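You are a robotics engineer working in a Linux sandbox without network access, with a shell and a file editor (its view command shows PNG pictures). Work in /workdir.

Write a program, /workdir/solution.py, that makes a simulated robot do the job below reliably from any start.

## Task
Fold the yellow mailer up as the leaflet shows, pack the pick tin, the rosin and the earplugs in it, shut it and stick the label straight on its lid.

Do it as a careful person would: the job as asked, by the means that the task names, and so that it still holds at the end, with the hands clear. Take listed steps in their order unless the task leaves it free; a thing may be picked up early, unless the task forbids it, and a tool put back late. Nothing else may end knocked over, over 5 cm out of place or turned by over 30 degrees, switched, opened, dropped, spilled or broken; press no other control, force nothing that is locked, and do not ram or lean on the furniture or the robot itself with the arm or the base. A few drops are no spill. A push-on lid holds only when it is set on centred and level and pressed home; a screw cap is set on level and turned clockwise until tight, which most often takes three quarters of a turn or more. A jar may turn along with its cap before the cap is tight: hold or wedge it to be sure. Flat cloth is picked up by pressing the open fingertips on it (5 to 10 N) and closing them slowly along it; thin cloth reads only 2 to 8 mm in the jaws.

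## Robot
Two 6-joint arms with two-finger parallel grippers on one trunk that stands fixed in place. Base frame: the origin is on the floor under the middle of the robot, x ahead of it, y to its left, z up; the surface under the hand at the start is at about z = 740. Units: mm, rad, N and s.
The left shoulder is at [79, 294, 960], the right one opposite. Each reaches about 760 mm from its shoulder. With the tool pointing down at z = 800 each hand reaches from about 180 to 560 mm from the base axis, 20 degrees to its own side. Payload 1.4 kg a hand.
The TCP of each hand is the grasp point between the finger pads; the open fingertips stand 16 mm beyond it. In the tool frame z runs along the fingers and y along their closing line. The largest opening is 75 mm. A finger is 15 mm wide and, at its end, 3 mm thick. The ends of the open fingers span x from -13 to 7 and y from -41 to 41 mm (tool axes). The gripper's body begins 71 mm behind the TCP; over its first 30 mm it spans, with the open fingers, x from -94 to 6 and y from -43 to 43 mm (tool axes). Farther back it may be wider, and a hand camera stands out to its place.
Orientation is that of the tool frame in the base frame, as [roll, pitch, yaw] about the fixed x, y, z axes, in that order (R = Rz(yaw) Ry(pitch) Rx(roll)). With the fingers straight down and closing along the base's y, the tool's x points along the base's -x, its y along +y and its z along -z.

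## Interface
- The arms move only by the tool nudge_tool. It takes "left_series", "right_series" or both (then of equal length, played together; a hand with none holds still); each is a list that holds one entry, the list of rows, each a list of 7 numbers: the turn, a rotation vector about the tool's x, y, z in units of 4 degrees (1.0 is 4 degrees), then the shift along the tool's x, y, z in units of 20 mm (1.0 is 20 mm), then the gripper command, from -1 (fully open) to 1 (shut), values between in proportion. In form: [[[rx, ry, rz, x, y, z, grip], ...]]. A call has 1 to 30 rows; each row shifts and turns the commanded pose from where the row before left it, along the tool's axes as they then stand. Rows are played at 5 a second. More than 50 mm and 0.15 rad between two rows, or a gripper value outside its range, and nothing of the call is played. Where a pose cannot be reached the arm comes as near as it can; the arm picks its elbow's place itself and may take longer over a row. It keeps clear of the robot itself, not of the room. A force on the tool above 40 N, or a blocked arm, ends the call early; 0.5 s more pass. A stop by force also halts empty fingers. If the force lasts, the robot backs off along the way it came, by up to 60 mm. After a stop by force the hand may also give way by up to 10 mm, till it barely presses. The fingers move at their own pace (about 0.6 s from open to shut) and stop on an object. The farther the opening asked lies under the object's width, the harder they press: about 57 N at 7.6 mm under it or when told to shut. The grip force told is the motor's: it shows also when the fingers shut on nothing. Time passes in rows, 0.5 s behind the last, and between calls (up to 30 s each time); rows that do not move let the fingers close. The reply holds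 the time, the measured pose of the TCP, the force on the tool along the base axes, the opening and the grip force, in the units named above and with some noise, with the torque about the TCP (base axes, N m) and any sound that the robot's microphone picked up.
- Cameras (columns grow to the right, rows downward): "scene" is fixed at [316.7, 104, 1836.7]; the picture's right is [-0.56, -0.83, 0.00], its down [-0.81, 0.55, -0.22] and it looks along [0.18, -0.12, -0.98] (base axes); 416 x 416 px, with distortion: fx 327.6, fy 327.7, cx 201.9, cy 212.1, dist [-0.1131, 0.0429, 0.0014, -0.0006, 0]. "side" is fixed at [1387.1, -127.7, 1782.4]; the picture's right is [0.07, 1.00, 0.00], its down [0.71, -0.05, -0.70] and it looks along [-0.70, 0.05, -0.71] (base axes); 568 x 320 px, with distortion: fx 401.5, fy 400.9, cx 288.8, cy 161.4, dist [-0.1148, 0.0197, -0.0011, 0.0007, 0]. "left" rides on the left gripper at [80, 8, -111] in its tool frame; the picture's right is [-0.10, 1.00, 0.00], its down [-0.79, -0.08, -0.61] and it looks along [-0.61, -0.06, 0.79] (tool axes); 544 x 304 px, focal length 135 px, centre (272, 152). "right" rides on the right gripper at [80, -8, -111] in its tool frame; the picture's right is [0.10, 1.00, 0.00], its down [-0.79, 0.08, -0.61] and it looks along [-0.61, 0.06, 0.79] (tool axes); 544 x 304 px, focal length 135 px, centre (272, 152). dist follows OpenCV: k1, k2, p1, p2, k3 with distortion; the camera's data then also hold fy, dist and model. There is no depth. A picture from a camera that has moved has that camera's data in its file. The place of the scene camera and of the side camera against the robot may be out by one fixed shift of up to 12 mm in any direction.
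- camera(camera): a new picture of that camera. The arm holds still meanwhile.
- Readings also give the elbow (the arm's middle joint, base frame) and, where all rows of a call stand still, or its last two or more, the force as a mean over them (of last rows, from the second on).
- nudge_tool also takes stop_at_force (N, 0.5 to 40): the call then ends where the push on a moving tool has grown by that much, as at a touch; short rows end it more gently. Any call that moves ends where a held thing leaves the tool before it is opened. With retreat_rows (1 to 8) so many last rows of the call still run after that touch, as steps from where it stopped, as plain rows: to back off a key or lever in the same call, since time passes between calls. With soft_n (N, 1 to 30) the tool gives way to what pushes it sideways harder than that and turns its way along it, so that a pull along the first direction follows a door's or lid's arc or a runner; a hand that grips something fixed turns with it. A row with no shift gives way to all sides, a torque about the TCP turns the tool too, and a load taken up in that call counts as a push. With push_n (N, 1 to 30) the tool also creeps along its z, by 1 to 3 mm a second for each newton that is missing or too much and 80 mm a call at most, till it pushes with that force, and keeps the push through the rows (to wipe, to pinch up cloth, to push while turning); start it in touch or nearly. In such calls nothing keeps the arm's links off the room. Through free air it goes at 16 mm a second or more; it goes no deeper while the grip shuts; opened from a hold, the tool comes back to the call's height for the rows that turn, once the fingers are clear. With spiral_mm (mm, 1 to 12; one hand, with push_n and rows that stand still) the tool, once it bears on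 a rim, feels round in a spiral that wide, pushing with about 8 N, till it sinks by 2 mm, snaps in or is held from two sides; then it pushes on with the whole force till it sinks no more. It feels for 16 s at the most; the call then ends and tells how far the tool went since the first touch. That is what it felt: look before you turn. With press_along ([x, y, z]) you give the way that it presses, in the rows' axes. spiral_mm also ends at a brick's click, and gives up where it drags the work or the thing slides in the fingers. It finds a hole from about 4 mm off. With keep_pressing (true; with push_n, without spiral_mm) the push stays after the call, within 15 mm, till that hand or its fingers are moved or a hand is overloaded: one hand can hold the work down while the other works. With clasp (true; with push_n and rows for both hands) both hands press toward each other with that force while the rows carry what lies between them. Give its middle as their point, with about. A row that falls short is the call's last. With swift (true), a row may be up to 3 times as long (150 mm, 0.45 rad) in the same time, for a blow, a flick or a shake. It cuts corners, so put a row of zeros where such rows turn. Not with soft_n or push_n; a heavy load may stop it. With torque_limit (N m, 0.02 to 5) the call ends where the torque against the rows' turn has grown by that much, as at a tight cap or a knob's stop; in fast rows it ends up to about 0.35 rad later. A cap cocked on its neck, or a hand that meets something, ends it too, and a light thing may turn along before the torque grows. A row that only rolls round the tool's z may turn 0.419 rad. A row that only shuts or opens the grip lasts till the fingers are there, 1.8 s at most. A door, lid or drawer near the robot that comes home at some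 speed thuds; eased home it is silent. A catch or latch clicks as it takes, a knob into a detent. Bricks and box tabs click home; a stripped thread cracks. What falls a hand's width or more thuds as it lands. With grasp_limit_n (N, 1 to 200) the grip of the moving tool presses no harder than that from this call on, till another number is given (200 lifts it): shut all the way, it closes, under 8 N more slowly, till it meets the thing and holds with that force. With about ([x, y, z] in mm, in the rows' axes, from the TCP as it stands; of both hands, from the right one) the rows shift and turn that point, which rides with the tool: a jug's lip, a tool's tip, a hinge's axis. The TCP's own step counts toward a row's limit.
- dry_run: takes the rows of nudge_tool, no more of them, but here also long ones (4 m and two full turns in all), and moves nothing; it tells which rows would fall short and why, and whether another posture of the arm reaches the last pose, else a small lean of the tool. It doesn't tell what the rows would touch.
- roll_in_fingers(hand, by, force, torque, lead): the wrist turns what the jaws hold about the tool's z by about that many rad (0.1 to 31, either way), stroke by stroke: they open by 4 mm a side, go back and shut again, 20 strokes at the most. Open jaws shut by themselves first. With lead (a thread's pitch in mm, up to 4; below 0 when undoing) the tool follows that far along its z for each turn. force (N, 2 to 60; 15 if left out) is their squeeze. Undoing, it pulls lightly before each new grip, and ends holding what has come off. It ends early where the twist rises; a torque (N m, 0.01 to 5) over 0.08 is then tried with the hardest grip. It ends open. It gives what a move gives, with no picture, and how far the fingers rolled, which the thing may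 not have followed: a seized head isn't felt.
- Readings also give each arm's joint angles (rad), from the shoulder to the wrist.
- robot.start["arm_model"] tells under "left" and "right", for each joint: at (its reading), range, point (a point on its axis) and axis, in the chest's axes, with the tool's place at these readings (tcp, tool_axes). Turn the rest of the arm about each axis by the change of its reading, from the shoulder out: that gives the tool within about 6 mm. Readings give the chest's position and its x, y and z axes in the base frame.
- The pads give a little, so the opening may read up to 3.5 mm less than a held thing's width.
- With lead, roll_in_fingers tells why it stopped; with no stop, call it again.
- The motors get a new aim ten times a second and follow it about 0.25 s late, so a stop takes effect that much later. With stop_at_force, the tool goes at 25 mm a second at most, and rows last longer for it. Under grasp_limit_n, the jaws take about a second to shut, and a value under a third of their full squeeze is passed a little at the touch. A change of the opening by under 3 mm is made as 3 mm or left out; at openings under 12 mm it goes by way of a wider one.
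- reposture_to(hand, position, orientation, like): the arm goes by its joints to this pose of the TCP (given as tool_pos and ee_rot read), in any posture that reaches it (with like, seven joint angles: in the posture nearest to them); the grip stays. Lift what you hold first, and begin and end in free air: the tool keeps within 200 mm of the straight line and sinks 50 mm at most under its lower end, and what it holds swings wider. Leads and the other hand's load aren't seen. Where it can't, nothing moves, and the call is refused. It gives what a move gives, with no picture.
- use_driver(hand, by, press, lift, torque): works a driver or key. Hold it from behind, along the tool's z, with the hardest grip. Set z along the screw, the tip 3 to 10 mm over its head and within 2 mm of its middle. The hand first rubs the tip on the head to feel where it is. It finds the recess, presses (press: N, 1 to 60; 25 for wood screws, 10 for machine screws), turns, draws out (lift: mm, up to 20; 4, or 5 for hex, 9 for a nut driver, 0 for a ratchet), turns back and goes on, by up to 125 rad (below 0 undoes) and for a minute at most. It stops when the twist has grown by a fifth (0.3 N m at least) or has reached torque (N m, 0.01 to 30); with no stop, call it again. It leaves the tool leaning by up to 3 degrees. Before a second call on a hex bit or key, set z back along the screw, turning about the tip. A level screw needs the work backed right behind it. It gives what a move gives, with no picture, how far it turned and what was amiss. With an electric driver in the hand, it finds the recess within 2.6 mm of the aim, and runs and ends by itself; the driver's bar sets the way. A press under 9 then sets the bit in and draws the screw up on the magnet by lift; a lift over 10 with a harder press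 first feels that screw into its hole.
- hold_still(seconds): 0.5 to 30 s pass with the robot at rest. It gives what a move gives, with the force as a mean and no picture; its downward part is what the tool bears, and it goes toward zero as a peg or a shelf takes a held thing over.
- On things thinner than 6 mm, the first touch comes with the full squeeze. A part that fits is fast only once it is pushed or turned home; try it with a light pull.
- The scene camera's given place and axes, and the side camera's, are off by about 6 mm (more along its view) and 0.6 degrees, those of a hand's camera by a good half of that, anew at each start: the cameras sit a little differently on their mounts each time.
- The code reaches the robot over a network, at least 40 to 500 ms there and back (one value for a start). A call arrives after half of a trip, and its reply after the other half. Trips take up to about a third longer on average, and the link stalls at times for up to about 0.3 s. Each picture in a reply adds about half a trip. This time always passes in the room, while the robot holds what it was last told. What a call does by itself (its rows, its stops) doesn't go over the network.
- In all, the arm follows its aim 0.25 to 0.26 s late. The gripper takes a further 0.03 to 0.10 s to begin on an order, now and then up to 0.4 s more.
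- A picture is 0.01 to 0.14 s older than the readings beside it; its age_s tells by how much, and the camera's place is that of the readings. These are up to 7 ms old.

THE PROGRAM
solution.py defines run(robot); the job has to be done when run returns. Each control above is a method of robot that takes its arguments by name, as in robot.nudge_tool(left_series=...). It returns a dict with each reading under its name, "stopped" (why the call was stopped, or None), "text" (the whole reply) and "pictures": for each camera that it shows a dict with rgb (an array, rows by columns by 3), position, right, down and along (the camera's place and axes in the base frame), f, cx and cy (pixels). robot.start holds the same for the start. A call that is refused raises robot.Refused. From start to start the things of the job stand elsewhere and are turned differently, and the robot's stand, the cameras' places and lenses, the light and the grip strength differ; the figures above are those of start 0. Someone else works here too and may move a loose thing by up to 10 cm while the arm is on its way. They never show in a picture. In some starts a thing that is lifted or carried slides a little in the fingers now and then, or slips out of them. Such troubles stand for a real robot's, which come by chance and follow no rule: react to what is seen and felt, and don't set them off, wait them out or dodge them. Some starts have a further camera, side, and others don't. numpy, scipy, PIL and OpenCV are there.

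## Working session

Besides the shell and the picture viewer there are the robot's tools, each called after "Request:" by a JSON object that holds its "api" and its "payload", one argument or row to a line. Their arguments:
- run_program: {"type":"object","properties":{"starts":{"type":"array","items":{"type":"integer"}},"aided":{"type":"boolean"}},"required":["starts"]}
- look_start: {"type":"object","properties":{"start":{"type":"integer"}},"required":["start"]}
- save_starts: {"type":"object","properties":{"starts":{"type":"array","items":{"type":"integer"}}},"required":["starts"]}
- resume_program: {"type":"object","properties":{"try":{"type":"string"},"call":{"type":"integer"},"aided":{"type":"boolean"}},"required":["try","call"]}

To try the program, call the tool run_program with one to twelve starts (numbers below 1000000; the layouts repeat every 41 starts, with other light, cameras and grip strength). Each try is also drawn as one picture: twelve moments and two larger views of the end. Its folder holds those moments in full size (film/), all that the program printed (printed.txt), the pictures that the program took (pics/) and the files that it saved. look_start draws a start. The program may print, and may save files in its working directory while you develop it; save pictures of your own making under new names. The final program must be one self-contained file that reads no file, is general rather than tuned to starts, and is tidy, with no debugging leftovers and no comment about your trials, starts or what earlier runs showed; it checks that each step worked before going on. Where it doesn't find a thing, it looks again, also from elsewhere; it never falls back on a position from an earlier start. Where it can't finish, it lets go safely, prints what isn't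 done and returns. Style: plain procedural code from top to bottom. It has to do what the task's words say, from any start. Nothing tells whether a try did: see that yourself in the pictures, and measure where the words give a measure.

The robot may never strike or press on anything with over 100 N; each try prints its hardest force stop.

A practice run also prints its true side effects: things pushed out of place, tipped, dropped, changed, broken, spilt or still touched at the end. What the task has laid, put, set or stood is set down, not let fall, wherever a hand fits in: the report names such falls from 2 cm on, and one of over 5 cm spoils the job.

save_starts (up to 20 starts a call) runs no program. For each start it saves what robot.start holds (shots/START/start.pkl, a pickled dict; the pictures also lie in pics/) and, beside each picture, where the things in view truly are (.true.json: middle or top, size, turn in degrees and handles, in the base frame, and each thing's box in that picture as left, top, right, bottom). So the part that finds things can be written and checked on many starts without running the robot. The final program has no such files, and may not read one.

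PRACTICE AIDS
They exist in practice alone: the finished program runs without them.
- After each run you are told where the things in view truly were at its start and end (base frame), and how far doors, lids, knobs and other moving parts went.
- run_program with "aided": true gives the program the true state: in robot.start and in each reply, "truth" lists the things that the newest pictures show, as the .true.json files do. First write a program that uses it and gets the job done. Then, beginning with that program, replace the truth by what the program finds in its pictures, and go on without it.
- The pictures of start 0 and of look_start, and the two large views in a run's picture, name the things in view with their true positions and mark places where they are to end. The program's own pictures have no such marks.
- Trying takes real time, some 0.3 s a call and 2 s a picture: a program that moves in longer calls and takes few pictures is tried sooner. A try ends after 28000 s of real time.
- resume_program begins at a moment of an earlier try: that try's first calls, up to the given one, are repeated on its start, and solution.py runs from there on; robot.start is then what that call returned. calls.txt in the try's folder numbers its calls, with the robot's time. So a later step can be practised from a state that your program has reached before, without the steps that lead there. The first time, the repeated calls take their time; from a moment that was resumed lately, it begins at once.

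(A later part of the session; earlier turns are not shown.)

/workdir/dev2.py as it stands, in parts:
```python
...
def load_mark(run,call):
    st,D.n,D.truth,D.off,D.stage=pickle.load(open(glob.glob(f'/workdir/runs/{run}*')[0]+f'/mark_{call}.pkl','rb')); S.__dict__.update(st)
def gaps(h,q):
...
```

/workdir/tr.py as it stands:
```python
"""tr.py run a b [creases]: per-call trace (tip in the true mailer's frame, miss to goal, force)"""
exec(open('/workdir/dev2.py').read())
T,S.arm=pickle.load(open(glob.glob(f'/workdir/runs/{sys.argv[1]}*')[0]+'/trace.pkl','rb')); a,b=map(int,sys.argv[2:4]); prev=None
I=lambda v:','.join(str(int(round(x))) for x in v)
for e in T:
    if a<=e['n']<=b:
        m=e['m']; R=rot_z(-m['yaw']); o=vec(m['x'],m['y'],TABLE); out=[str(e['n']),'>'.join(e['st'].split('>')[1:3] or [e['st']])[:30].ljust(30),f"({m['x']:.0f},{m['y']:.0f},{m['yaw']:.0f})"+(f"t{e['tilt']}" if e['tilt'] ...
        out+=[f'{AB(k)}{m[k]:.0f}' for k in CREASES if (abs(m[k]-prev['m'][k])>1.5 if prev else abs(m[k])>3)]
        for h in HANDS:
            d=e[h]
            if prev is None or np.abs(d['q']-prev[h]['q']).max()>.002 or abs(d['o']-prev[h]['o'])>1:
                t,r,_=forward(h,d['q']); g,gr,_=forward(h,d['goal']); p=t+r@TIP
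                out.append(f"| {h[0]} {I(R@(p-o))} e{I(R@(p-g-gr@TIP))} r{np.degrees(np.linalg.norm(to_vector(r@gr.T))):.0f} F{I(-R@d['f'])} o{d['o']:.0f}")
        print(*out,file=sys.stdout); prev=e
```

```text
truly, at the start (base frame, mm): yellow mailer middle [409.0, -47.0, 741.0], turned -100.0 degrees; pick tin middle [346.0, 303.0, 748.0], turned -104.0 degrees; yellow mailer inside top [413.0, -48.0, 743.0], turned -100.0 degrees; rosin middle [543.0, 272.0, 748.0], turned -123.0 degrees; earplugs middle [427.0, 269.0, 748.0], turned -90.0 degrees; label middle [420.0, -455.0, 815.0], turned -105.0 degrees; yellow mailer front wall middle [315.0, -31.0, 741.0], turned to 0.0 degrees (shut 90.0, open 0.0); yellow mailer right front ear middle [295.0, -156.0, 741.0], turned to -0.0 degrees (shut 90.0, open 0.0); yellow mailer left front ear middle [337.0, 94.0, 741.0], turned to -0.0 degrees (shut 90.0, open 0.0); yellow mailer left inner wall middle [446.0, 171.0, 741.0], turned to 0.0 degrees (shut 90.0, open 0.0); yellow mailer left wall top middle [440.0, 131.0, 741.0], turned to 0.0 degrees (shut 90.0, open 0.0); yellow mailer right outer wall middle [386.0, -185.0, 741.0], turned to -0.0 degrees (shut 90.0, open 0.0); yellow mailer left outer wall middle [433.0, 92.0, 741.0], turned to -0.0 degrees (shut 90.0, open 0.0); yellow mailer right wall top middle [379.0, -225.0, 741.0], turned to 0.0 degrees (shut 90.0, open 0.0); yellow mailer back wall middle [504.0, -63.0, 741.0], turned to -0.0 degrees (shut 90.0, open 0.0); yellow mailer right back ear middle [482.0, -187.0, 741.0], turned to 0.0 degrees (shut 90.0, open 0.0)
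truly, at the end (base frame, mm): yellow mailer middle [386.0, 35.0, 741.0], turned -95.0 degrees; pick tin middle [376.0, 12.0, 751.0], turned 174.0 degrees; yellow mailer inside top [390.0, 34.0, 743.0], turned -95.0 degrees; rosin middle [386.0, 79.0, 751.0], turned 172.0 degrees; earplugs middle [376.0, 17.0, 768.0], turned 174.0 degrees; label middle [420.0, -455.0, 815.0], turned -105.0 degrees; yellow mailer left lid wing middle [390.0, 128.0, 825.0], turned to 88.6 degrees (shut 90.0, open 0.0); yellow mailer left wall top middle [395.0, 135.0, 816.0], turned to 85.5 degrees (shut 90.0, open 0.0); yellow mailer right wall top middle [377.0, -65.0, 815.0], turned to 93.3 degrees (shut 90.0, open 0.0); yellow mailer right lid wing middle [374.0, -57.0, 825.0], turned to 88.7 degrees (shut 90.0, open 0.0); yellow mailer left front ear middle [363.0, 137.0, 777.0], turned to 89.5 degrees (shut 90.0, open 0.0); yellow mailer left outer wall middle [395.0, 138.0, 779.0], turned to 89.7 degrees (shut 90.0, open 0.0); yellow mailer left inner wall middle [394.0, 131.0, 780.0], turned to 94.0 degrees (shut 90.0, open 0.0); yellow mailer right outer wall middle [377.0, -68.0, 779.0], turned to 89.7 degrees (shut 90.0, open 0.0); yellow mailer left back ear middle [427.0, 132.0, 777.0], turned to 89.5 degrees (shut 90.0, open 0.0); yellow mailer right back ear middle [410.0, -68.0, 777.0], turned to 89.5 degrees (shut 90.0, open 0.0)
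truly, parts that move: yellow mailer front wall turns from 90 (shut) to 0 (open) degrees: 0 at the start, 0 to 141.2 on the way, 91 at the end; yellow mailer right front ear turns from 90 (shut) to 0 (open) degrees: -0 at the start, -23.7 to 147.2 on the way, 89.5 at the end; yellow mailer left front ear turns from 90 (shut) to 0 (open) degrees: -0 at the start, -1.2 to 145.7 on the way, 89.5 at the end; yellow mailer left inner wall turns from 90 (shut) to 0 (open) degrees: 0 at the start, 0 to 124.8 on the way, 94 at the end; yellow mailer left wall top turns from 90 (shut) to 0 (open) degrees: 0 at the start, -2.7 to 86.6 on the way, 85.5 at the end; yellow mailer right outer wall turns from 90 (shut) to 0 (open) degrees: -0 at the start, -0 to 90.4 on the way, 89.7 at the end; yellow mailer left outer wall turns from 90 (shut) to 0 (open) degrees: -0 at the start, -0 to 90.6 on the way, 89.7 at the end; yellow mailer right wall top turns from 90 (shut) to 0 (open) degrees: 0 at the start, -2.7 to 94.1 on the way, 93.3 at the end

start 8: the program ran to its end; ended at 1105 s after 524 calls; force stops 6, the hardest at 44 N; side effects: none; picture: runs/084_start8/film.png
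truly, at the start (base frame, mm): yellow mailer middle [459.0, -125.0, 741.0], turned -115.0 degrees; pick tin middle [366.0, 216.0, 748.0], turned -76.0 degrees; yellow mailer inside top [463.0, -127.0, 743.0], turned -115.0 degrees; rosin middle [574.0, 251.0, 748.0], turned 81.0 degrees; earplugs middle [483.0, 216.0, 748.0], turned -92.0 degrees; label middle [480.0, -531.0, 815.0], turned -72.0 degrees; yellow mailer right inner wall middle [365.0, -324.0, 741.0], turned to 0.0 degrees (shut 90.0, open 0.0); yellow mailer right wall top middle [382.0, -288.0, 741.0], turned to 0.0 degrees (shut 90.0, open 0.0); label feeder middle [516.0, -519.0, 777.0], turned -72.0 degrees; yellow mailer right outer wall middle [399.0, -252.0, 741.0], turned to -0.0 degrees (shut 90.0, open 0.0); yellow mailer right front ear middle [320.0, -199.0, 741.0], turned to -0.0 degrees (shut 90.0, open 0.0); yellow mailer right back ear middle [491.0, -280.0, 741.0], turned to 0.0 degrees (shut 90.0, open 0.0)
truly, at the end (base frame, mm): yellow mailer middle [324.0, -94.0, 741.0], turned -103.0 degrees; pick tin middle [323.0, 361.0, 748.0], turned -59.0 degrees; yellow mailer inside top [328.0, -95.0, 743.0], turned -103.0 degrees; rosin middle [536.0, 362.0, 748.0], turned 82.0 degrees; earplugs middle [473.0, 412.0, 748.0], turned -91.0 degrees; label middle [480.0, -531.0, 815.0], turned -72.0 degrees; yellow mailer right lid wing middle [403.0, -235.0, 863.0], turned to 0.1 degrees (shut 90.0, open 0.0); yellow mailer left inner wall middle [358.0, 52.0, 835.0], turned to 59.5 degrees (shut 90.0, open 0.0); yellow mailer left wall top middle [359.0, 60.0, 797.0], turned to 0.6 degrees (shut 90.0, open 0.0); yellow mailer right back ear middle [347.0, -211.0, 784.0], turned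 to 70.6 degrees (shut 90.0, open 0.0); yellow mailer left front ear middle [300.0, 15.0, 784.0], turned to 87.7 degrees (shut 90.0, open 0.0); yellow mailer left outer wall middle [353.0, 32.0, 768.0], turned to 45.7 degrees (shut 90.0, open 0.0); yellow mailer right wall top middle [283.0, -270.0, 742.0], turned to -0.0 degrees (shut 90.0, open 0.0); yellow mailer right inner wall middle [274.0, -309.0, 742.0], turned to 0.0 degrees (shut 90.0, open 0.0); yellow mailer left lid wing middle [462.0, -4.0, 860.0], turned to -13.6 degrees (shut 90.0, open 0.0); yellow mailer left back ear middle [394.0, -4.0, 784.0], turned to 84.0 degrees (shut 90.0, open 0.0)
truly, parts that move: yellow mailer right inner wall turns from 90 (shut) to 0 (open) degrees: 0 at the start, 0 to 0.8 on the way, 0 at the end; yellow mailer right wall top turns from 90 (shut) to 0 (open) degrees: 0 at the start, -0.1 to 0.7 on the way, -0 at the end; yellow mailer right outer wall turns from 90 (shut) to 0 (open) degrees: -0 at the start, -0 to 0.5 on the way, 0 at the end; yellow mailer right front ear turns from 90 (shut) to 0 (open) degrees: -0 at the start, -23.4 to 151.5 on the way, 72.8 at the end; yellow mailer right back ear turns from 90 (shut) to 0 (open) degrees: 0 at the start, -1.1 to 147.2 on the way, 70.6 at the end; yellow mailer front wall turns from 90 (shut) to 0 (open) degrees: 0 at the start, 0 to 142 on the way, 68.3 at the end; yellow mailer right lid wing turns from 90 (shut) to 0 (open) degrees: 0 at the start, 0 to 0.1 on the way, 0.1 at the end; yellow mailer back wall turns from 90 (shut) to 0 (open) degrees: -0 at the start, -0.2 to 142.2 on the way, 68.5 at the end
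folding the left side: stopped in row 16 (right hand): the force on the tool passed its limit at 40 N (the readings are from after the stop); the commanded pose is now the measured one
folding the left side: stopped in row 14 (right hand): the force on the tool passed its limit at 40 N (the readings are from after the stop); the commanded pose is now the measured one
folding the left side: stopped in row 15 (right hand): the force on the tool passed its limit at 40 N (the readings are from after the stop); the commanded pose is now the measured one
folding the left side: stopped in row 4 (right hand): the force on the tool passed its limit at 44 N (the readings are from after the stop); the commanded pose is now the measured one
folding the left side: stopped in row 18 (right hand): the force on the tool passed its limit at 40 N (the readings are from after the stop); the commanded pose is now the measured one
folding the left side: stopped in row 4 (right hand): the force on the tool passed its limit at 41 N (the readings are from after the stop); the commanded pose is now the measured one

start 29: the program ran to its end; ended at 1358 s after 700 calls; force stops 0; side effects: none; picture: runs/084_start29/film.png
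truly, at the start (base frame, mm): yellow mailer middle [435.0, -36.0, 741.0], turned -58.0 degrees; pick tin middle [360.0, 282.0, 748.0], turned -84.0 degrees; yellow mailer inside top [438.0, -34.0, 743.0], turned -58.0 degrees; rosin middle [583.0, 354.0, 748.0], turned 171.0 degrees; earplugs middle [489.0, 252.0, 748.0], turned -54.0 degrees; label middle [440.0, -427.0, 815.0], turned -94.0 degrees; label feeder middle [478.0, -430.0, 777.0], turned -94.0 degrees; yellow mailer right front ear middle [423.0, -194.0, 741.0], turned to -0.0 degrees (shut 90.0, open 0.0); yellow mailer right inner wall middle [553.0, -222.0, 741.0], turned to 0.0 degrees (shut 90.0, open 0.0); yellow mailer left inner wall middle [316.0, 150.0, 741.0], turned to 0.0 degrees (shut 90.0, open 0.0); yellow mailer right wall top middle [532.0, -189.0, 741.0], turned to 0.0 degrees (shut 90.0, open 0.0); yellow mailer front wall middle [354.0, -88.0, 741.0], turned to 0.0 degrees (shut 90.0, open 0.0); yellow mailer right outer wall middle [510.0, -155.0, 741.0], turned to -0.0 degrees (shut 90.0, open 0.0)
truly, at the end (base frame, mm): yellow mailer middle [376.0, 11.0, 741.0], turned -91.0 degrees; pick tin middle [378.0, -9.0, 751.0], turned -1.0 degrees; yellow mailer inside top [380.0, 11.0, 743.0], turned -91.0 degrees; rosin middle [377.0, 55.0, 751.0], turned 179.0 degrees; earplugs middle [382.0, -3.0, 768.0], turned -1.0 degrees; label middle [440.0, -427.0, 815.0], turned -94.0 degrees; yellow mailer right lid wing middle [433.0, -110.0, 873.0], turned to 0.0 degrees (shut 90.0, open 0.0); yellow mailer left lid wing middle [445.0, 128.0, 873.0], turned to -17.5 degrees (shut 90.0, open 0.0); yellow mailer right wall top middle [375.0, -89.0, 815.0], turned to 91.5 degrees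 (shut 90.0, open 0.0); yellow mailer left wall top middle [378.0, 111.0, 816.0], turned to 81.2 degrees (shut 90.0, open 0.0); yellow mailer right outer wall middle [375.0, -93.0, 779.0], turned to 89.6 degrees (shut 90.0, open 0.0); yellow mailer right inner wall middle [375.0, -86.0, 779.0], turned to 87.9 degrees (shut 90.0, open 0.0); yellow mailer left outer wall middle [378.0, 114.0, 779.0], turned to 89.7 degrees (shut 90.0, open 0.0); yellow mailer right back ear middle [407.0, -90.0, 777.0], turned to 89.5 degrees (shut 90.0, open 0.0); yellow mailer left inner wall middle [378.0, 107.0, 780.0], turned to 98.2 degrees (shut 90.0, open 0.0); yellow mailer left front ear middle [345.0, 111.0, 777.0], turned to 89.5 degrees (shut 90.0, open 0.0)
truly, parts that move: yellow mailer right front ear turns from 90 (shut) to 0 (open) degrees: -0 at the start, -23.8 to 153.4 on the way, 89.5 at the end; yellow mailer right inner wall turns from 90 (shut) to 0 (open) degrees: 0 at the start, 0 to 137.2 on the way, 87.9 at the end; yellow mailer left inner wall turns from 90 (shut) to 0 (open) degrees: 0 at the start, 0 to 126.1 on the way, 98.2 at the end; yellow mailer right wall top turns from 90 (shut) to 0 (open) degrees: 0 at the start, -2.8 to 91.7 on the way, 91.5 at the end; yellow mailer front wall turns from 90 (shut) to 0 (open) degrees: 0 at the start, 0 to 141.9 on the way, 89.4 at the end; yellow mailer right outer wall turns from 90 (shut) to 0 (open) degrees: -0 at the start, -0 to 90.4 on the way, 89.6 at the end; yellow mailer left wall top turns from 90 (shut) to 0 (open) degrees: 0 at the start, -2.6 to 84 on the way, 81.2 at the end; yellow mailer left outer wall turns from 90 (shut) to 0 (open) degrees: -0 at the start, -0.1 to 92.1 on the way, 89.7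 at the end

start 36: the program ran to its end; ended at 1481 s after 759 calls; force stops 0; side effects: none; picture: runs/084_start36/film.png
truly, at the start (base frame, mm): yellow mailer middle [426.0, -60.0, 741.0], turned -112.0 degrees; pick tin middle [324.0, 255.0, 748.0], turned -91.0 degrees; yellow mailer inside top [429.0, -61.0, 743.0], turned -112.0 degrees; rosin middle [552.0, 249.0, 748.0], turned 105.0 degrees; earplugs middle [422.0, 252.0, 748.0], turned -101.0 degrees; label middle [391.0, -503.0, 815.0], turned -99.0 degrees; yellow mailer left front ear middle [387.0, 93.0, 741.0], turned to -0.0 degrees (shut 90.0, open 0.0); yellow mailer right front ear middle [290.0, -141.0, 741.0], turned to -0.0 degrees (shut 90.0, open 0.0); yellow mailer left inner wall middle [510.0, 144.0, 741.0], turned to 0.0 degrees (shut 90.0, open 0.0); yellow mailer left wall top middle [495.0, 107.0, 741.0], turned to 0.0 degrees (shut 90.0, open 0.0); yellow mailer right outer wall middle [372.0, -190.0, 741.0], turned to -0.0 degrees (shut 90.0, open 0.0); yellow mailer front wall middle [337.0, -23.0, 741.0], turned to 0.0 degrees (shut 90.0, open 0.0); yellow mailer left outer wall middle [479.0, 70.0, 741.0], turned to -0.0 degrees (shut 90.0, open 0.0); yellow mailer right wall top middle [357.0, -227.0, 741.0], turned to 0.0 degrees (shut 90.0, open 0.0); yellow mailer right inner wall middle [342.0, -264.0, 741.0], turned to 0.0 degrees (shut 90.0, open 0.0); yellow mailer right back ear middle [465.0, -213.0, 741.0], turned to 0.0 degrees (shut 90.0, open 0.0)
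truly, at the end (base frame, mm): yellow mailer middle [383.0, -33.0, 741.0], turned -69.0 degrees; pick tin middle [394.0, -57.0, 751.0], turned 23.0 degrees; yellow mailer inside top [386.0, -32.0, 743.0], turned -69.0 degrees; rosin middle [362.0, 1.0, 751.0], turned -153.0 degrees; label middle [380.0, -498.0, 814.0], turned -95.0 degrees; yellow mailer left wall top middle [346.0, 60.0, 816.0], turned to 80.1 degrees (shut 90.0, open 0.0); yellow mailer right wall top middle [419.0, -127.0, 816.0], turned to 81.5 degrees (shut 90.0, open 0.0); yellow mailer left back ear middle [376.0, 72.0, 777.0], turned to 89.5 degrees (shut 90.0, open 0.0); yellow mailer left outer wall middle [345.0, 63.0, 779.0], turned to 89.7 degrees (shut 90.0, open 0.0); yellow mailer right front ear middle [388.0, -138.0, 777.0], turned to 89.5 degrees (shut 90.0, open 0.0); yellow mailer left lid wing middle [351.0, 53.0, 786.0], turned to 89.2 degrees (shut 90.0, open 0.0); yellow mailer left inner wall middle [348.0, 57.0, 780.0], turned to 99.3 degrees (shut 90.0, open 0.0); yellow mailer right outer wall middle [420.0, -130.0, 779.0], turned to 89.7 degrees (shut 90.0, open 0.0); yellow mailer right lid wing middle [418.0, -119.0, 786.0], turned to 89.2 degrees (shut 90.0, open 0.0); yellow mailer right inner wall middle [418.0, -123.0, 780.0], turned to 97.9 degrees (shut 90.0, open 0.0); yellow mailer left front ear middle [316.0, 48.0, 777.0], turned to 89.5 degrees (shut 90.0, open 0.0)
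truly, parts that move: yellow mailer left front ear turns from 90 (shut) to 0 (open) degrees: -0 at the start, -1.2 to 145.9 on the way, 89.5 at the end; yellow mailer right front ear turns from 90 (shut) to 0 (open) degrees: -0 at the start, -24.7 to 150 on the way, 89.5 at the end; yellow mailer left inner wall turns from 90 (shut) to 0 (open) degrees: 0 at the start, 0 to 127 on the way, 99.3 at the end; yellow mailer left wall top turns from 90 (shut) to 0 (open) degrees: 0 at the start, -2.7 to 83.2 on the way, 80.1 at the end; yellow mailer right outer wall turns from 90 (shut) to 0 (open) degrees: -0 at the start, -0 to 90.4 on the way, 89.7 at the end; yellow mailer front wall turns from 90 (shut) to 0 (open) degrees: 0 at the start, 0 to 141.5 on the way, 89.4 at the end; yellow mailer left outer wall turns from 90 (shut) to 0 (open) degrees: -0 at the start, -0.1 to 92.6 on the way, 89.7 at the end; yellow mailer right wall top turns from 90 (shut) to 0 (open) degrees: 0 at the start, -0.5 to 81.7 on the way, 81.5 at the end
```

```bash
cd /workdir; for s in 1 5 12 14 19 26 3 22 33 8 29 36; do echo "$s: $(grep -a -E 'FAILED|^end' runs/084_start$s/out.txt | cut -c1-200 | tr '\n' ' ')"; done; python o2.py 084 shut_box 1 12 3 22 33 29 36 | cut -c1-900
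```

```text
1: FAILED GiveUp('folding the left wing') shut_box:42>achieve:78>achieve:93 end call 732 t 1467 real 2199 cpu 43 
5: end call 878 t 1660 real 2346 cpu 52 
12: FAILED GiveUp('shutting the lid') shut_box:43>achieve:78>achieve:93 end call 680 t 1421 real 2134 cpu 43 
14: end call 918 t 1877 real 2632 cpu 53 
19: end call 815 t 1593 real 2331 cpu 49 
26: end call 850 t 1566 real 2255 cpu 79 
3: FAILED GiveUp('shutting the lid') shut_box:43>achieve:78>achieve:93 end call 743 t 1487 real 2262 cpu 45 
22: end call 724 t 1371 real 2119 cpu 44 
33: FAILED GiveUp('shutting the lid') shut_box:43>achieve:78>achieve:93 end call 752 t 1449 real 2108 cpu 46 
8: FAILED GiveUp('folding the left side') fold_sides:30>achieve:78>achieve:93 end call 524 t 1103 real 1541 cpu 62 
29: FAILED GiveUp('folding the left wing') shut_box:42>achieve:78>achieve:93 end call 700 t 1358 real 2056 cpu 46 
36: end call 759 t 1480 real 2158 cpu 48 
## 1 
@648 left wing (408,22,-1.4)  [0.8 LBE-10 RR-11] @669  (408,22,-1.4)  [0.8 LBE-10 RR-11] @690  (408,21,-1.4)  [0.8 LBE-10 RR-11] @711  (408,21,-0.4)  [0.8 LBE-10 RR-11] FAILED GiveUp('folding the left wing') shut_box:42>achieve:78>achieve:93 end call 732 t 1467 real 2199 cpu 43 
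## 12 
@607 left wing (384,13,1.1) LW85 [0.8 front-12 LI-8 RR-11 RI-8] 
@626 right wing (379,13,0.1) RW88 [0.8 front-12 LI-8 RR-11 RI-8] 
@647 shutting lid (401,12,3.1) LW89 lid58 tuck46 [0.9 LI-9 RR-11 RI-8] FAILED GiveUp('shutting the lid') shut_box:43>achieve:78>achieve:93 end call 680 t 1421 real 2134 cpu 43 
## 22 
@582 left wing (400,-5,-0.3) LW86 [0.9 LFE-6 LI-8 RR+10 RI-10] 
@603 right wing (398,-5,0.7) RW88 [0.9 LFE-6 LI-8 RR+10 RI-10] 
@622 shutting lid (404,-7,2.7) lid83 tuck96 [0.9 y+3 LFE-6 LI-8 RR+10 RI-10] rosin [-6.0, 41.0, 11.0] yaw 0.0 tilt 0; earplugs [5.0, -11.0, 28.0] yaw 3.0 tilt 0; pick tin [-10.0, -21.0, 11.0] yaw -1.0 tilt 0; label [-35.0, -444.0, 75.0] yaw 8.0 tilt 0 (383,-33,23.7)  [0.9 LFE-6 LI-8 RR+10 RI-10] (385,-29,22.7)  [0.9 x+3 LFE-6 LI-9 RR+10 RI-10] rosin [-5.0, 40.0, 11.0] yaw 0.0 tilt 0; earplugs [5.0, -12.0, 28.0] yaw 4.0 tilt 0; pick tin [-10.0, -21.0, 11.0] yaw 0.0 tilt 0; label [3.0, -21.0, 83.0] yaw 0.0 tilt 6 end call 724 t 1371 real 2119 cpu 44 
## 29 
@617 left wing (384,14,-0.4)  [0.8 front-13 LI-13 RR-30 RI-11] @638  (384,14,-0.4)  [0.8 front-13 LI-13 RR-30 RI-11] @659  (384,14,-0.4)  [0.8 front-13 LI-13 RR-30 RI-11] @679  (384,14,-0.4)  [0.8 front-13 LI-13 RR-29 RI-11] FAILED GiveUp('folding the left wing') shut_box:42>achieve:78>achieve:93 end call 700 t 1358 real 2056 cpu 46 
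## 3 
@670 left wing (389,16,0.0) LW82 [0.8 x-3 LI-9] 
@689 right wing (382,17,0.0) RW89 [0.8 LI-9] 
@709 shutting lid (404,18,3.0) LW89 lid60 tuck37 [0.8 LI-9] FAILED GiveUp('shutting the lid') shut_box:43>achieve:78>achieve:93 end call 743 t 1487 real 2262 cpu 45 
## 33 
@678 left wing (387,14,0.2) LW82 [0.8 front-13 LBE-7 LR+7 LI-8 RR-8] 
@699 right wing (385,13,0.2) RW89 [0.8 front-13 LBE-7 LR+7 LI-8 RR-8] 
@720 shutting lid (389,26,-6.8) LW89 lid55 tuck77 [0.9 x+4 LBE-7 RR-8] FAILED GiveUp('shutting the lid') shut_box:43>achieve:78>achieve:93 end call 752 t 1449 real 2108 cpu 46 
## 36 
@623 left wing (388,15,-1.2) LW85 [0.8 front-12 LI-15 RI-10] 
@644 right wing (383,15,-1.2) RW88 [0.9 front-11 LI-15 RI-10] 
@665 shutting lid (382,15,2.8) LW89 lid91 tuck88 [0.9 y+3 lid-6 tuck+15 LI-15 RI-10] rosin [-7.0, 41.0, 11.0] yaw 6.0 tilt 0; earplugs [-1.0, -18.0, 28.0] yaw 1.0 tilt 0; pick tin [0.0, -25.0, 11.0] yaw 1.0 tilt 0; label [-8.0, -513.0, 75.0] yaw -11.0 tilt 0 (383,-28,21.8)  [0.9 tuck+15 LI-15 RI-10] (384,-28,21.8)  [0.9 tuck+15 LI-15 RI-10] rosin [-7.0, 39.0, 11.0] yaw 6.0 tilt 0; earplugs [7.0, 24.0, 28.0] yaw -18.0 tilt 0; pick tin [2.0, -26.0, 11.0] yaw 2.0 tilt 0; label [-169.0, -433.0, 74.0] yaw -26.0 tilt 1 end call 759 t 1480 real 2158 cpu 48 
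```

```bash
cd /workdir; python tr.py 084_start1 648 670 | cut -c1-200; python tr.py 084_start12 607 626 | cut -c1-200
```

```text
648 pack:97>travel:123             (385,19,-0) front89 back89 LFE90 LBE90 LW-14 LO90 LR86 LI94 RFE90 RBE90 RO90 RR83 RI96 | l -25,11,122 e-30,27,20 r10 F3,-3,0 o46 | r 6,-213,163 e3,0,3 r1 F0,1,0 o75
649 pack:97>travel:123             (385,19,-0) | l 2,-14,95 e-3,3,-7 r2 F0,-1,0 o46
650 pack:98                        (385,19,-0) | l 3,-15,95 e-2,2,-6 r2 F-2,0,-1 o46
651 pack:98                        (385,19,-0) | l 1,-12,98 e-4,4,-4 r2 F-2,2,0 o46
652 pack:98                        (385,19,-0)
654 pack:101>set_down:84           (385,19,-0) | l -1,-11,27 e-6,6,-7 r2 F0,0,0 o46
655 pack:101>set_down:85           (385,19,-0) | l 0,-11,25 e-5,5,-1 r2 F3,-2,-7 o46
656 pack:101>set_down:86           (385,19,-0) | l 1,-11,26 e-4,5,1 r1 F-1,0,0 o58
657 pack:101>set_down:88           (385,19,-0) | l 3,-13,97 e-2,4,-7 r2 F0,0,1 o58
659 attempt:79><lambda             (385,19,-0) | l -3,220,157 e-3,2,-3 r2 F0,1,-1 o75
660 attempt:79><lambda             (385,19,-0) | l -3,221,156 e-3,2,-4 r2 F0,0,-1 o75 | r 5,-212,163 e3,0,3 r1 F0,1,-1 o75
664 fold_wing:19>pinch:246         (385,19,-0) | l -4,221,156 e-4,3,-4 r3 F0,1,0 o75 | r 64,-105,257 e0,0,1 r1 F2,0,0 o45
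665 fold_wing:19>pinch:247         (385,19,-0) | r 64,-95,253 e1,-1,1 r1 F-2,0,-1 o45
666 fold_wing:19>pinch:248         (385,19,-0) | r 65,-95,253 e1,-1,1 r0 F0,-1,0 o45
667 fold_wing:19>pinch:248         (385,19,-0)
668 fold_wing:19>pinch:248         (385,19,-0)
669 fold_wing:19>pinch:249         (385,19,-0) | l -4,221,155 e-4,3,-5 r3 F0,0,0 o75 | r 64,-59,237 e0,0,0 r1 F1,0,0 o45
670 fold_wing:19>pinch:250         (385,19,-1) | r 65,-57,238 e0,0,0 r1 F1,1,-1 o2
608 fold_wing:19>pinch:246         (386,13,0) front89 back89 LFE90 LBE90 LW-15 LO90 LR86 LI94 RFE90 RBE90 RO90 RR88 RI91 | l -2,220,157 e-4,3,-3 r2 F0,1,-2 o75 | r 64,-106,254 e0,2,-2 r1 F3,-1,1 o45
609 fold_wing:19>pinch:247         (386,13,0) | r 63,-95,250 e-1,1,-2 r1 F-2,0,0 o45
610 fold_wing:19>pinch:248         (386,13,0) | l -2,219,157 e-3,3,-3 r2 F0,1,-2 o75 | r 64,-97,251 e-1,0,-1 r0 F-2,0,0 o45
611 fold_wing:19>pinch:249         (386,13,0) | l -2,220,157 e-4,3,-3 r2 F0,1,-1 o75 | r 62,-60,240 e-2,2,2 r1 F-1,1,-2 o45
612 fold_wing:19>pinch:250         (385,12,0) | r 63,-59,237 e-2,2,-1 r0 F-1,0,-1 o2
613 fold_wing:20                   (385,12,0) | r 64,-59,236 e-2,2,-2 r0 F3,0,-2 o2
614 fold_wing:21>bend_over:291     (385,12,0) | l 79,175,148 e-5,3,-2 r2 F4,0,1 o0 | r 63,-59,236 e-2,2,-2 r0 F2,0,-3 o2
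615 fold_wing:21>bend_over:292     (385,12,0) LW-13 | l 83,137,121 e-4,2,-4 r2 F1,0,-1 o0
616 fold_wing:21>bend_over:293     (383,13,1) LW142 | l 29,61,117 e-6,4,-9 r2 F2,-2,-1 o0 | r 63,-60,236 e-3,2,-1 r1 F1,1,-3 o2
617 fold_wing:21>bend_over:294     (384,13,1) | r 63,-60,236 e-3,2,-1 r1 F1,1,-3 o2
618 fold_wing:21>bend_over:295     (384,13,1) LW85 | l 10,160,153 e-2,3,1 r2 F-2,1,1 o0 | r 62,-60,236 e-3,2,-2 r1 F2,1,-4 o2
619 fold_wing:22                   (384,13,1) | l 11,161,153 e-1,3,1 r2 F0,1,2 o0 | r 63,-60,237 e-3,2,-1 r1 F0,1,-1 o2
620 fold_wing:23                   (384,13,1) | r 63,-60,237 e-3,2,-1 r1 F0,1,0 o30
621 fold_wing:24                   (384,13,1) | r 64,-116,257 e-1,2,-2 r1 F4,-1,2 o30
622 attempt:79><lambda             (384,13,1) | l 4,218,162 e-2,2,2 r1 F-1,0,1 o75 | r 64,-116,257 e-1,2,-3 r1 F2,-1,1 o30
623 attempt:79><lambda             (384,13,1) | r -3,-213,160 e0,1,0 r0 F-1,0,0 o75
```

```bash
cd /workdir; for s in 12:647 3:709 33:720 22:622 36:665; do echo "## $s"; python tr.py 084_start${s%:*} $((${s#*:}+4)) $((${s#*:}+34)) | cut -c1-170 | sed 's/shut_lid:[0-9]*>//' | awk 'NR>1'; done
```

```text
## 12:647
652 fold_tuck:53       (376,11,4) lid17 tuck80 | r -22,-58,177 e-5,1,3 r8 F1,2,-5 o2
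653 fold_tuck:53       (380,10,5)t1z3 lid22 | l 17,221,161 e-5,3,1 r1 F-2,0,0 o75 | r -31,-56,171 e-8,1,-4 r2 F0,0,-4 o2
654 fold_tuck:55       (380,10,5)t1z3 | l 8,4,210 e-3,1,-2 r2 F2,-1,1 o75 | r -31,-55,171 e-9,2,-4 r2 F0,0,-4 o2
655 fold_tuck:56       (380,10,5)t1z3 | l 15,7,182 e-3,4,-6 r2 F1,0,-1 o75
656 fold_tuck:57       (380,10,5)t1z3 | l 16,7,183 e-3,3,-5 r1 F0,1,0 o75
657 fold_tuck:57       (380,10,5)t1z3 | l 14,5,184 e-4,2,-4 r1 F-1,1,1 o75
658 fold_tuck:57       (380,10,5)t1z3 | l 18,4,190 e-1,0,2 r0 F2,-1,1 o75
659 fold_tuck:58       (381,10,6)t2z3 | l 1,7,174 e-8,3,-6 r2 F-1,1,-4 o54 | r -34,-55,169 e-10,2,-5 r2 F0,1,-3 o2
661 fold_tuck:60       (382,13,5) tuck78 | l 1,5,173 e-8,4,-6 r2 F-1,1,-4 o54 | r -33,-58,167 e-9,2,-7 r2 F0,0,0 o22
662 fold_tuck:61       (382,13,5) | r -41,-116,172 e-2,2,0 r1 F-1,0,1 o22
663 fold_tuck:62       (382,13,5) | l 1,5,174 e-8,4,-6 r2 F0,0,-5 o54 | r -21,-212,159 e1,1,-1 r1 F0,0,2 o75
665 fold_tuck:64       (388,12,4) lid35 tuck92 LW88 | l -13,6,152 e-21,5,-7 r5 F4,-2,-7 o42 | r -23,-212,160 e2,2,0 r1 F0,0,1 o75
666 fold_tuck:64       (394,11,4) | l -11,8,150 e-13,5,-9 r3 F1,1,-4 o42 | r -30,-211,162 e2,1,2 r0 F0,0,2 o75
668 shut_lid:75                    (394,10,4) lid38 | l -16,7,149 e28,0,57 r36 F1,-1,-2 o42 | r -30,-210,161 e2,1,1 r0 F0,0,-1 o75
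669 shut_lid:75                    (399,11,3) lid80 tuck67 | l -56,9,83 e-7,3,-9 r2 F1,0,-2 o42 | r -31,-211,163 e2,1,3 r1 F-1,0,0 o75
671 shut_lid:78                    (401,12,3) tuck53 | l -66,13,91 e2,7,-8 r2 F1,-1,-2 o74 | r -32,-212,163 e2,1,3 r1 F-1,0,1 o75
673 shut_lid:81                    (401,12,3) lid87 tuck42 | l -65,9,76 e7,4,-2 r2 F1,-1,-15 o74
674 shut_lid:82                    (401,12,3) tuck39 | l -65,10,75 e7,4,-3 r2 F0,-2,-14 o74
675 shut_lid:83                    (401,12,3) lid58 tuck46 | l -34,5,136 e2,1,-1 r1 F1,0,2 o74
676 attempt:79><lambda             (401,12,3) | l -10,217,161 e1,1,1 r1 F0,0,1 o74 | r -32,-212,164 e2,1,4 r1 F-1,0,0 o75
677 attempt:79><lambda             (401,12,3) | r -32,-212,164 e3,1,4 r1 F-1,0,1 o75
## 3:709
714 fold_wing:23                   (385,13,0) | l 62,62,233 e-3,-1,-5 r2 F-1,-1,0 o30
715 fold_wing:24                   (385,13,0) | l 65,118,255 e-2,0,-5 r2 F4,2,0 o30
716 attempt:79><lambda             (385,13,0) | l 1,217,161 e-3,1,1 r2 F-2,0,0 o75 | r 10,-156,152 e3,-1,0 r0 F0,-1,1 o0
717 attempt:79><lambda             (385,13,0) | l 0,217,161 e-3,1,1 r2 F-2,-2,0 o75 | r 3,-212,159 e1,1,-1 r0 F-1,0,2 o75
721 fold_tuck:52       (385,13,0) | r 66,-110,245 e3,1,-1 r0 F3,-1,-1 o45
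722 fold_tuck:52       (385,13,0) | l -1,217,160 e-4,1,0 r2 F-2,0,0 o75 | r 64,-98,243 e1,1,-1 r1 F-2,1,0 o45
723 fold_tuck:52       (385,13,0) | r 65,-100,246 e2,-1,2 r0 F1,-1,1 o45
724 fold_tuck:52       (385,13,0) | r 63,-99,244 e0,0,0 r0 F-1,-1,0 o45
725 fold_tuck:52       (385,13,0) | r 64,-62,237 e1,0,0 r1 F3,-1,-1 o45
726 fold_tuck:52       (383,10,3) | l 13,220,161 e-4,1,1 r2 F-2,0,-1 o75 | r 63,-61,237 e1,1,0 r1 F1,0,-1 o2
727 fold_tuck:53       (387,13,3) lid14 tuck84 | l 8,217,160 e-4,1,0 r2 F-1,0,0 o75 | r -22,-61,180 e-4,0,6 r7 F1,1,-4 o2
728 fold_tuck:53       (389,13,3)t1z2 lid17 tuck89 | r -25,-60,175 e-5,0,1 r1 F0,0,-5 o3
729 fold_tuck:55       (389,13,3)t1z2 | l 9,2,207 e-3,0,-5 r2 F2,0,0 o75 | r -25,-60,175 e-4,0,1 r1 F1,0,-4 o3
730 fold_tuck:56       (389,13,3)t1z2 | l 14,3,181 e-4,1,-7 r2 F0,1,-1 o75 | r -25,-59,175 e-5,1,1 r1 F1,0,-6 o3
731 fold_tuck:57       (389,13,3)t1z2 | l 16,3,181 e-3,2,-7 r2 F-2,1,-1 o75 | r -25,-59,175 e-5,1,0 r1 F1,1,-4 o3
732 fold_tuck:57       (389,13,3)t1z2 | l 17,2,188 e-2,1,0 r0 F0,0,1 o75
733 fold_tuck:58       (389,13,4)t1z3 | l 3,2,176 e-8,1,-4 r2 F-1,1,-4 o54 | r -27,-59,174 e-6,1,-1 r2 F0,0,-4 o3
735 fold_tuck:60       (392,14,4) tuck87 | l 0,3,174 e-8,2,-6 r2 F-1,0,-3 o54 | r -31,-60,172 e-7,1,-2 r1 F0,1,-1 o22
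736 fold_tuck:61       (392,14,4) | r -39,-119,171 e0,0,0 r0 F-1,0,2 o22
737 fold_tuck:62       (392,14,4) | l -1,3,173 e-8,2,-7 r2 F-1,0,-3 o54 | r -19,-213,160 e2,1,0 r0 F-2,0,1 o75
739 fold_tuck:64       (389,14,4) lid16 tuck131 | l 16,3,149 e1,3,-10 r2 F0,0,-4 o41 | r -16,-213,161 e3,2,1 r0 F0,0,1 o75
741 shut_lid:75                    (373,11,-1) lid41 tuck143 LW88 LR86 LI94 | l -3,-4,111 e11,-7,20 r5 F2,-2,-8 o41
743 shut_lid:78                    (374,11,-1) lid50 tuck104 | l -20,-2,108 e13,-5,9 r3 F1,0,-5 o74 | r 18,-211,161 e3,2,1 r0 F0,0,1 o75
## 33:720
725 fold_tuck:52       (385,13,0) | r 64,-62,237 e1,0,0 r1 F3,-1,-1 o45
726 fold_tuck:52       (383,10,3) | l 13,220,161 e-4,1,1 r2 F-2,0,-1 o75 | r 63,-61,237 e1,1,0 r1 F1,0,-1 o2
727 fold_tuck:53       (387,13,3) lid14 tuck84 | l 8,217,160 e-4,1,0 r2 F-1,0,0 o75 | r -22,-61,180 e-4,0,6 r7 F1,1,-4 o2
728 fold_tuck:53       (389,13,3)t1z2 lid17 tuck89 | r -25,-60,175 e-5,0,1 r1 F0,0,-5 o3
729 fold_tuck:55       (389,13,3)t1z2 | l 9,2,207 e-3,0,-5 r2 F2,0,0 o75 | r -25,-60,175 e-4,0,1 r1 F1,0,-4 o3
730 fold_tuck:56       (389,13,3)t1z2 | l 14,3,181 e-4,1,-7 r2 F0,1,-1 o75 | r -25,-59,175 e-5,1,1 r1 F1,0,-6 o3
731 fold_tuck:57       (389,13,3)t1z2 | l 16,3,181 e-3,2,-7 r2 F-2,1,-1 o75 | r -25,-59,175 e-5,1,0 r1 F1,1,-4 o3
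732 fold_tuck:57       (389,13,3)t1z2 | l 17,2,188 e-2,1,0 r0 F0,0,1 o75
733 fold_tuck:58       (389,13,4)t1z3 | l 3,2,176 e-8,1,-4 r2 F-1,1,-4 o54 | r -27,-59,174 e-6,1,-1 r2 F0,0,-4 o3
735 fold_tuck:60       (392,14,4) tuck87 | l 0,3,174 e-8,2,-6 r2 F-1,0,-3 o54 | r -31,-60,172 e-7,1,-2 r1 F0,1,-1 o22
736 fold_tuck:61       (392,14,4) | r -39,-119,171 e0,0,0 r0 F-1,0,2 o22
737 fold_tuck:62       (392,14,4) | l -1,3,173 e-8,2,-7 r2 F-1,0,-3 o54 | r -19,-213,160 e2,1,0 r0 F-2,0,1 o75
739 fold_tuck:64       (389,14,4) lid16 tuck131 | l 16,3,149 e1,3,-10 r2 F0,0,-4 o41 | r -16,-213,161 e3,2,1 r0 F0,0,1 o75
741 shut_lid:75                    (373,11,-1) lid41 tuck143 LW88 LR86 LI94 | l -3,-4,111 e11,-7,20 r5 F2,-2,-8 o41
743 shut_lid:78                    (374,11,-1) lid50 tuck104 | l -20,-2,108 e13,-5,9 r3 F1,0,-5 o74 | r 18,-211,161 e3,2,1 r0 F0,0,1 o75
745 shut_lid:81                    (374,11,-1) lid86 tuck61 | l -35,4,76 e2,1,-1 r1 F0,-1,-14 o74
746 shut_lid:82                    (374,11,-1) tuck58
747 shut_lid:83                    (381,12,-2) lid55 tuck77 | l -16,4,134 e-9,1,-3 r2 F2,1,1 o74 | r 15,-211,162 e4,2,2 r1 F0,0,1 o75
748 attempt:79><lambda             (389,26,-7) | l -30,200,163 e-3,-1,3 r1 F-1,0,1 o74
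749 attempt:79><lambda             (389,26,-7) | r 27,-224,162 e3,2,2 r1 F0,0,0 o75
## 22:622
627 fold_tuck:52       (398,-5,1) | r 58,-99,244 e-3,0,0 r1 F-1,1,1 o44
628 fold_tuck:52       (398,-5,1) | r 61,-63,238 e0,-1,0 r1 F2,-1,0 o44
629 fold_tuck:52       (397,-6,2) | r 62,-63,237 e1,-1,0 r1 F1,0,0 o2
630 fold_tuck:53       (397,-6,2) lid13 tuck84 | r -19,-63,178 e-4,-3,4 r8 F0,1,-4 o2
631 fold_tuck:53       (397,-6,3) tuck90 | r -21,-62,173 e-4,-2,-2 r1 F0,1,-4 o2
632 fold_tuck:55       (397,-6,3) | l 14,5,206 e-1,2,-6 r2 F2,-2,0 o75 | r -21,-61,172 e-5,-2,-2 r1 F1,1,-5 o2
633 fold_tuck:56       (397,-6,3) | l 19,4,183 e-4,2,-6 r2 F0,0,-1 o75
634 fold_tuck:57       (397,-6,3) | l 19,5,181 e-3,2,-7 r2 F-2,1,0 o75
635 fold_tuck:57       (397,-6,3) | l 18,3,184 e-4,1,-4 r1 F-2,0,0 o75 | r -21,-61,172 e-5,-2,-2 r1 F0,1,-4 o2
636 fold_tuck:57       (397,-6,3) | l 23,2,193 e1,0,5 r0 F0,0,0 o75
637 fold_tuck:58       (397,-6,3) | l 6,5,175 e-8,2,-4 r2 F-2,1,-4 o54 | r -21,-61,171 e-5,-2,-3 r1 F0,1,-3 o2
639 fold_tuck:60       (399,-6,3) | l 5,6,175 e-7,3,-5 r2 F-1,1,-3 o54 | r -24,-61,173 e-6,-2,-1 r2 F1,2,-1 o21
640 fold_tuck:61       (399,-6,3) | l 5,6,174 e-7,3,-6 r3 F-2,1,-3 o54 | r -32,-118,172 e-1,0,1 r1 F-2,0,3 o21
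641 fold_tuck:62       (399,-6,3) | l 5,7,174 e-7,4,-6 r3 F-1,1,-4 o54 | r -10,-215,160 e1,-2,0 r1 F2,0,2 o75
643 fold_tuck:64       (399,-6,3) lid21 tuck123 | l 10,8,150 e-7,5,-9 r3 F2,-1,-6 o40 | r -9,-214,162 e1,-1,2 r0 F0,0,1 o75
645 shut_lid:75                    (404,-9,3) lid70 tuck118 LW89 | l -36,8,93 e-3,0,1 r1 F0,0,-4 o41 | r -14,-211,162 e2,-1,2 r0 F0,0,1 o75
647 shut_lid:78                    (404,-7,3) lid74 tuck102 | l -49,11,96 e2,4,-3 r2 F0,-1,-2 o74
649 shut_lid:81                    (404,-7,3) lid83 tuck96 | l -53,8,80 e2,2,2 r1 F0,-1,-15 o74
650 shut_lid:82                    (404,-7,3) | l -54,8,79 e1,2,2 r1 F0,-2,-16 o74 | r -14,-213,162 e2,-1,2 r0 F0,0,1 o75
651 shut_lid:83                    (404,-7,3) | l -22,8,134 e-3,3,-3 r1 F1,-1,2 o74
652 attempt:79><lambda             (404,-7,3) | l 3,220,160 e-2,2,0 r1 F-1,0,2 o74 | r -13,-213,163 e3,-1,3 r0 F-1,-1,0 o75
653 attempt:79><lambda             (404,-7,3) | l 3,221,160 e-2,3,0 r1 F1,1,2 o74
## 36:665
670 fold_tuck:52       (383,15,-1) | r 58,-100,243 e-1,-1,-1 r0 F0,0,-1 o45
671 fold_tuck:52       (383,15,-1) | r 58,-63,243 e0,-1,6 r1 F3,0,0 o45
672 fold_tuck:52       (378,11,4) | r 59,-64,242 e1,-1,5 r1 F0,0,-1 o2
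673 fold_tuck:53       (384,14,3)t1z2 lid13 tuck83 | l 8,217,157 e-5,1,-3 r2 F-1,1,0 o75 | r -25,-60,179 e-4,0,4 r9 F1,-1,-2 o2
674 fold_tuck:53       (384,13,3)t2z4 lid14 tuck88 | r -26,-58,174 e-4,0,-1 r2 F0,-1,-2 o2
675 fold_tuck:55       (384,13,3)t2z4 | l 11,3,205 e0,0,-7 r2 F2,-2,0 o75
676 fold_tuck:56       (384,13,3)t2z4 | l 14,4,178 e-4,2,-10 r3 F0,1,0 o75 | r -26,-58,174 e-4,0,-1 r2 F-1,0,-3 o2
677 fold_tuck:57       (384,13,3)t2z4 | l 14,4,179 e-4,2,-9 r2 F-2,0,0 o75
678 fold_tuck:57       (384,13,3)t2z4 | l 14,4,184 e-4,1,-4 r2 F-2,1,0 o75
679 fold_tuck:57       (384,13,3)t2z4 | l 13,4,184 e-5,2,-4 r1 F-2,1,0 o75
680 fold_tuck:58       (384,13,3)t2z4 | l 6,2,177 e-4,-1,-2 r2 F-2,1,-6 o54 | r -26,-58,172 e-4,0,-2 r1 F-1,-1,0 o3
682 fold_tuck:60       (382,18,3) lid13 | l 9,-2,177 e-3,0,-3 r2 F-1,1,-4 o54 | r -24,-63,172 e-4,1,-2 r1 F-1,0,1 o22
683 fold_tuck:61       (382,15,3) | l 9,1,177 e-3,0,-3 r2 F-1,0,-4 o54 | r -35,-119,175 e-2,0,4 r0 F-2,-1,1 o22
684 fold_tuck:62       (382,15,3) | l 8,1,176 e-4,0,-4 r2 F0,1,-5 o54 | r -10,-215,168 e1,0,8 r1 F1,2,1 o75
686 fold_tuck:64       (381,15,3) lid17 tuck123 | l 15,4,151 e-4,3,-8 r2 F1,0,-5 o42
688 shut_lid:75                    (382,15,3) lid70 LW89 | l -33,2,92 e-5,-2,0 r1 F0,0,-5 o41 | r -10,-215,168 e2,0,8 r1 F0,0,1 o75
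690 shut_lid:78                    (382,15,3) lid74 tuck102 | l -44,7,94 e2,3,-5 r2 F0,0,-2 o74
692 shut_lid:81                    (382,15,3) lid91 tuck88 | l -62,8,72 e-12,4,-5 r3 F1,-1,-14 o74 | r -9,-214,169 e2,1,9 r1 F0,0,1 o75
693 shut_lid:82                    (382,15,3)
694 shut_lid:83                    (382,15,3) | l -16,3,132 e-2,1,-5 r2 F0,0,2 o74 | r -9,-214,170 e2,1,10 r1 F0,0,2 o75
695 attempt:79><lambda             (382,15,3) | l 8,215,161 e-1,0,1 r2 F-1,0,1 o74
696 attempt:79><lambda             (382,15,3) | r -9,-214,170 e2,1,10 r1 F0,0,1 o75
```

```bash
cd /workdir; grep -n "glob.glob" *.py | cut -c1-160; sed -i "s#glob.glob(f'/workdir/runs/{sys.argv\[1\]}\*')\[0\]#rundir(sys.argv[1])#" tr.py; sed -i "s#glob.glob(f'/workdir/runs/{run}\*')\[0\]#rundir(run)#" dev2.py; cat lib.py mont.py
```

```text
build.py:2:s=''.join(open(f).read() for f in sorted(glob.glob('/workdir/src/*.py')))
cal1.py:6:for run in sorted(glob.glob('runs/016_*')):
cal3.py:2:for run in sorted(glob.glob('runs/016_*')):
chk.py:3:  L=pickle.load(open(glob.glob(f'runs/{run}*')[0]+'/log.pkl','rb'))
chk.py:4:  st=pickle.load(open(glob.glob('runs/018*')[0]+'/mark_cal.pkl','rb'))[0]
dev2.py:112:    st,D.n,D.truth,D.off,D.stage=pickle.load(open(glob.glob(f'/workdir/runs/{run}*')[0]+f'/mark_{call}.pkl','rb')); S.__dict__.update(st)
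devlib.py:23:        run=glob.glob(f'/workdir/runs/{res[0]}*')[0]
devlib.py:208:    os.system('cd /workdir; python zoom.py - '+','.join(f"{e['n']}:272:{150 if e['cam']=='left' else 110}" for e in pickle.load(open(sorted(glob.g
geo.py:115:    offline(s); st=pickle.load(open(glob.glob(f'/workdir/runs/{run}*')[0]+f'/mark_{name}.pkl','rb'))[0]; S.__dict__.update(st)
hv.py:2:L=pickle.load(open(sorted(glob.glob('runs/028*'))[0]+'/log.pkl','rb'))
lag.py:11:for run in sorted(glob.glob('runs/016_*')):
lib.py:2:for _f in sorted(glob.glob('/workdir/src/*.py')): exec(compile(open(_f).read(),_f,'exec'))
mont.py:18:def load_log(run): return pickle.load(open(sorted(glob.glob(f'/workdir/runs/{run}*'))[0]+'/log.pkl','rb'))
o2.py:3:for d in sorted(glob.glob(f'/workdir/runs/{sys.argv[1]}_*')):
ov.py:4:run=sorted(glob.glob('/workdir/runs/*'))[-1] if sys.argv[1]=='-' else sorted(glob.glob(f'/workdir/runs/{sys.argv[1]}*'))[0]
show.py:3:run=sorted(glob.glob('/workdir/runs/*'))[-1] if len(sys.argv)<2 or sys.argv[1]=='-' else glob.glob(f'/workdir/runs/{sys.argv[1]}*')[0]
t.py:3:for d in sorted(glob.glob('runs/081_*')):
t2.py:2:for d in sorted(glob.glob('runs/081_*')):
tk.py:13:  for run in [os.path.basename(r) for p in sys.argv[1:] for r in sorted(glob.glob(f'/workdir/runs/{p}*'))]:
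tr.py:3:T,S.arm=pickle.load(open(glob.glob(f'/workdir/runs/{sys.argv[1]}*')[0]+'/trace.pkl','rb')); a,b=map(int,sys.argv[2:4]); prev=None
truth.py:4:    for f in glob.glob(f'/workdir/shots/{s}/pics/*.true.json'):
zoom.py:3:run=sorted(glob.glob('/workdir/runs/*'))[-1] if sys.argv[1]=='-' else sorted(glob.glob(f'/workdir/runs/{sys.argv[1]}*'))[0]
import glob
for _f in sorted(glob.glob('/workdir/src/*.py')): exec(compile(open(_f).read(),_f,'exec'))
import pickle,time,sys
def offline(s=0):
    begin(SimpleNamespace(start=pickle.load(open(f'/workdir/shots/{s}/start.pkl','rb'))))
np.set_printoptions(suppress=True,precision=1,linewidth=200)
import types
_m=sys.modules['waymod']=types.ModuleType('waymod'); _m.Way=Way; Way.__module__='waymod'
_m.Box=Box; Box.__module__='waymod'
"""mont.py run sel [t|m|v]: montage; sel = slice of the log or call numbers; overlay: truth, model before, vision"""
exec(open('/workdir/dev2.py').read())
def montage(sel,how='',cols=3,path='/workdir/v/m.png'):
    Ts=[]
    for e in sel:
        S.reading=e['reading']; S.arm=e['arm']; v=develop(e['cam'],e['pic']); im=(255*(e['pic']['rgb']/255)**.75).astype('u1').copy(); M=np.float32([[1,0,0],[0,1,0]])
        if e['cam'] in('side','scene'):
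            m=e['mailer'] or dict(x=380,y=0); u=project(v,vec(m['x']+20,m['y'],800)); k=2.2*400/v.focus[0]*np.linalg.norm(v.place-(380,0,800))/1200
            M=np.float32([[k,0,272-k*u[0]],[0,k,152-k*u[1]]]); im=cv2.warpAffine(im,M,(544,304),flags=cv2.INTER_CUBIC)
        if how and e['mailer']:
            m=e['fit'] if how=='v' else true_mailer(e['truth'],e['off'],e['mailer']) if how=='t' else e['mailer']
            for u in outline_in(v,m)[2]@M[:,:2].T+M[:,2]:
                if 0<=u[0]<543 and 0<=u[1]<303: im[int(round(u[1])),int(round(u[0]))]=(0,0,255)
        cv2.putText(im,f"{e['n']} {e['cam']} {e['tag']}",(3,15),0,.5,(0,255,255)); Ts.append(im)
    n=cols if len(Ts)>4 or len(Ts)==3 else min(2,len(Ts))
    while len(Ts)%n: Ts.append(Ts[0]*0)
    cv2.imwrite(path,np.vstack([np.hstack(Ts[i:i+n]) for i in range(0,len(Ts),n)])[...,::-1])
def load_log(run): return pickle.load(open(sorted(glob.glob(f'/workdir/runs/{run}*'))[0]+'/log.pkl','rb'))
if sys.argv[0].endswith('mont.py'):
    L=load_log(sys.argv[1]); a=sys.argv[2]
    montage(eval('L['+a+']') if ':' in a else [e for e in L if str(e['n']) in a.split(',')],(sys.argv+[''])[3])
```

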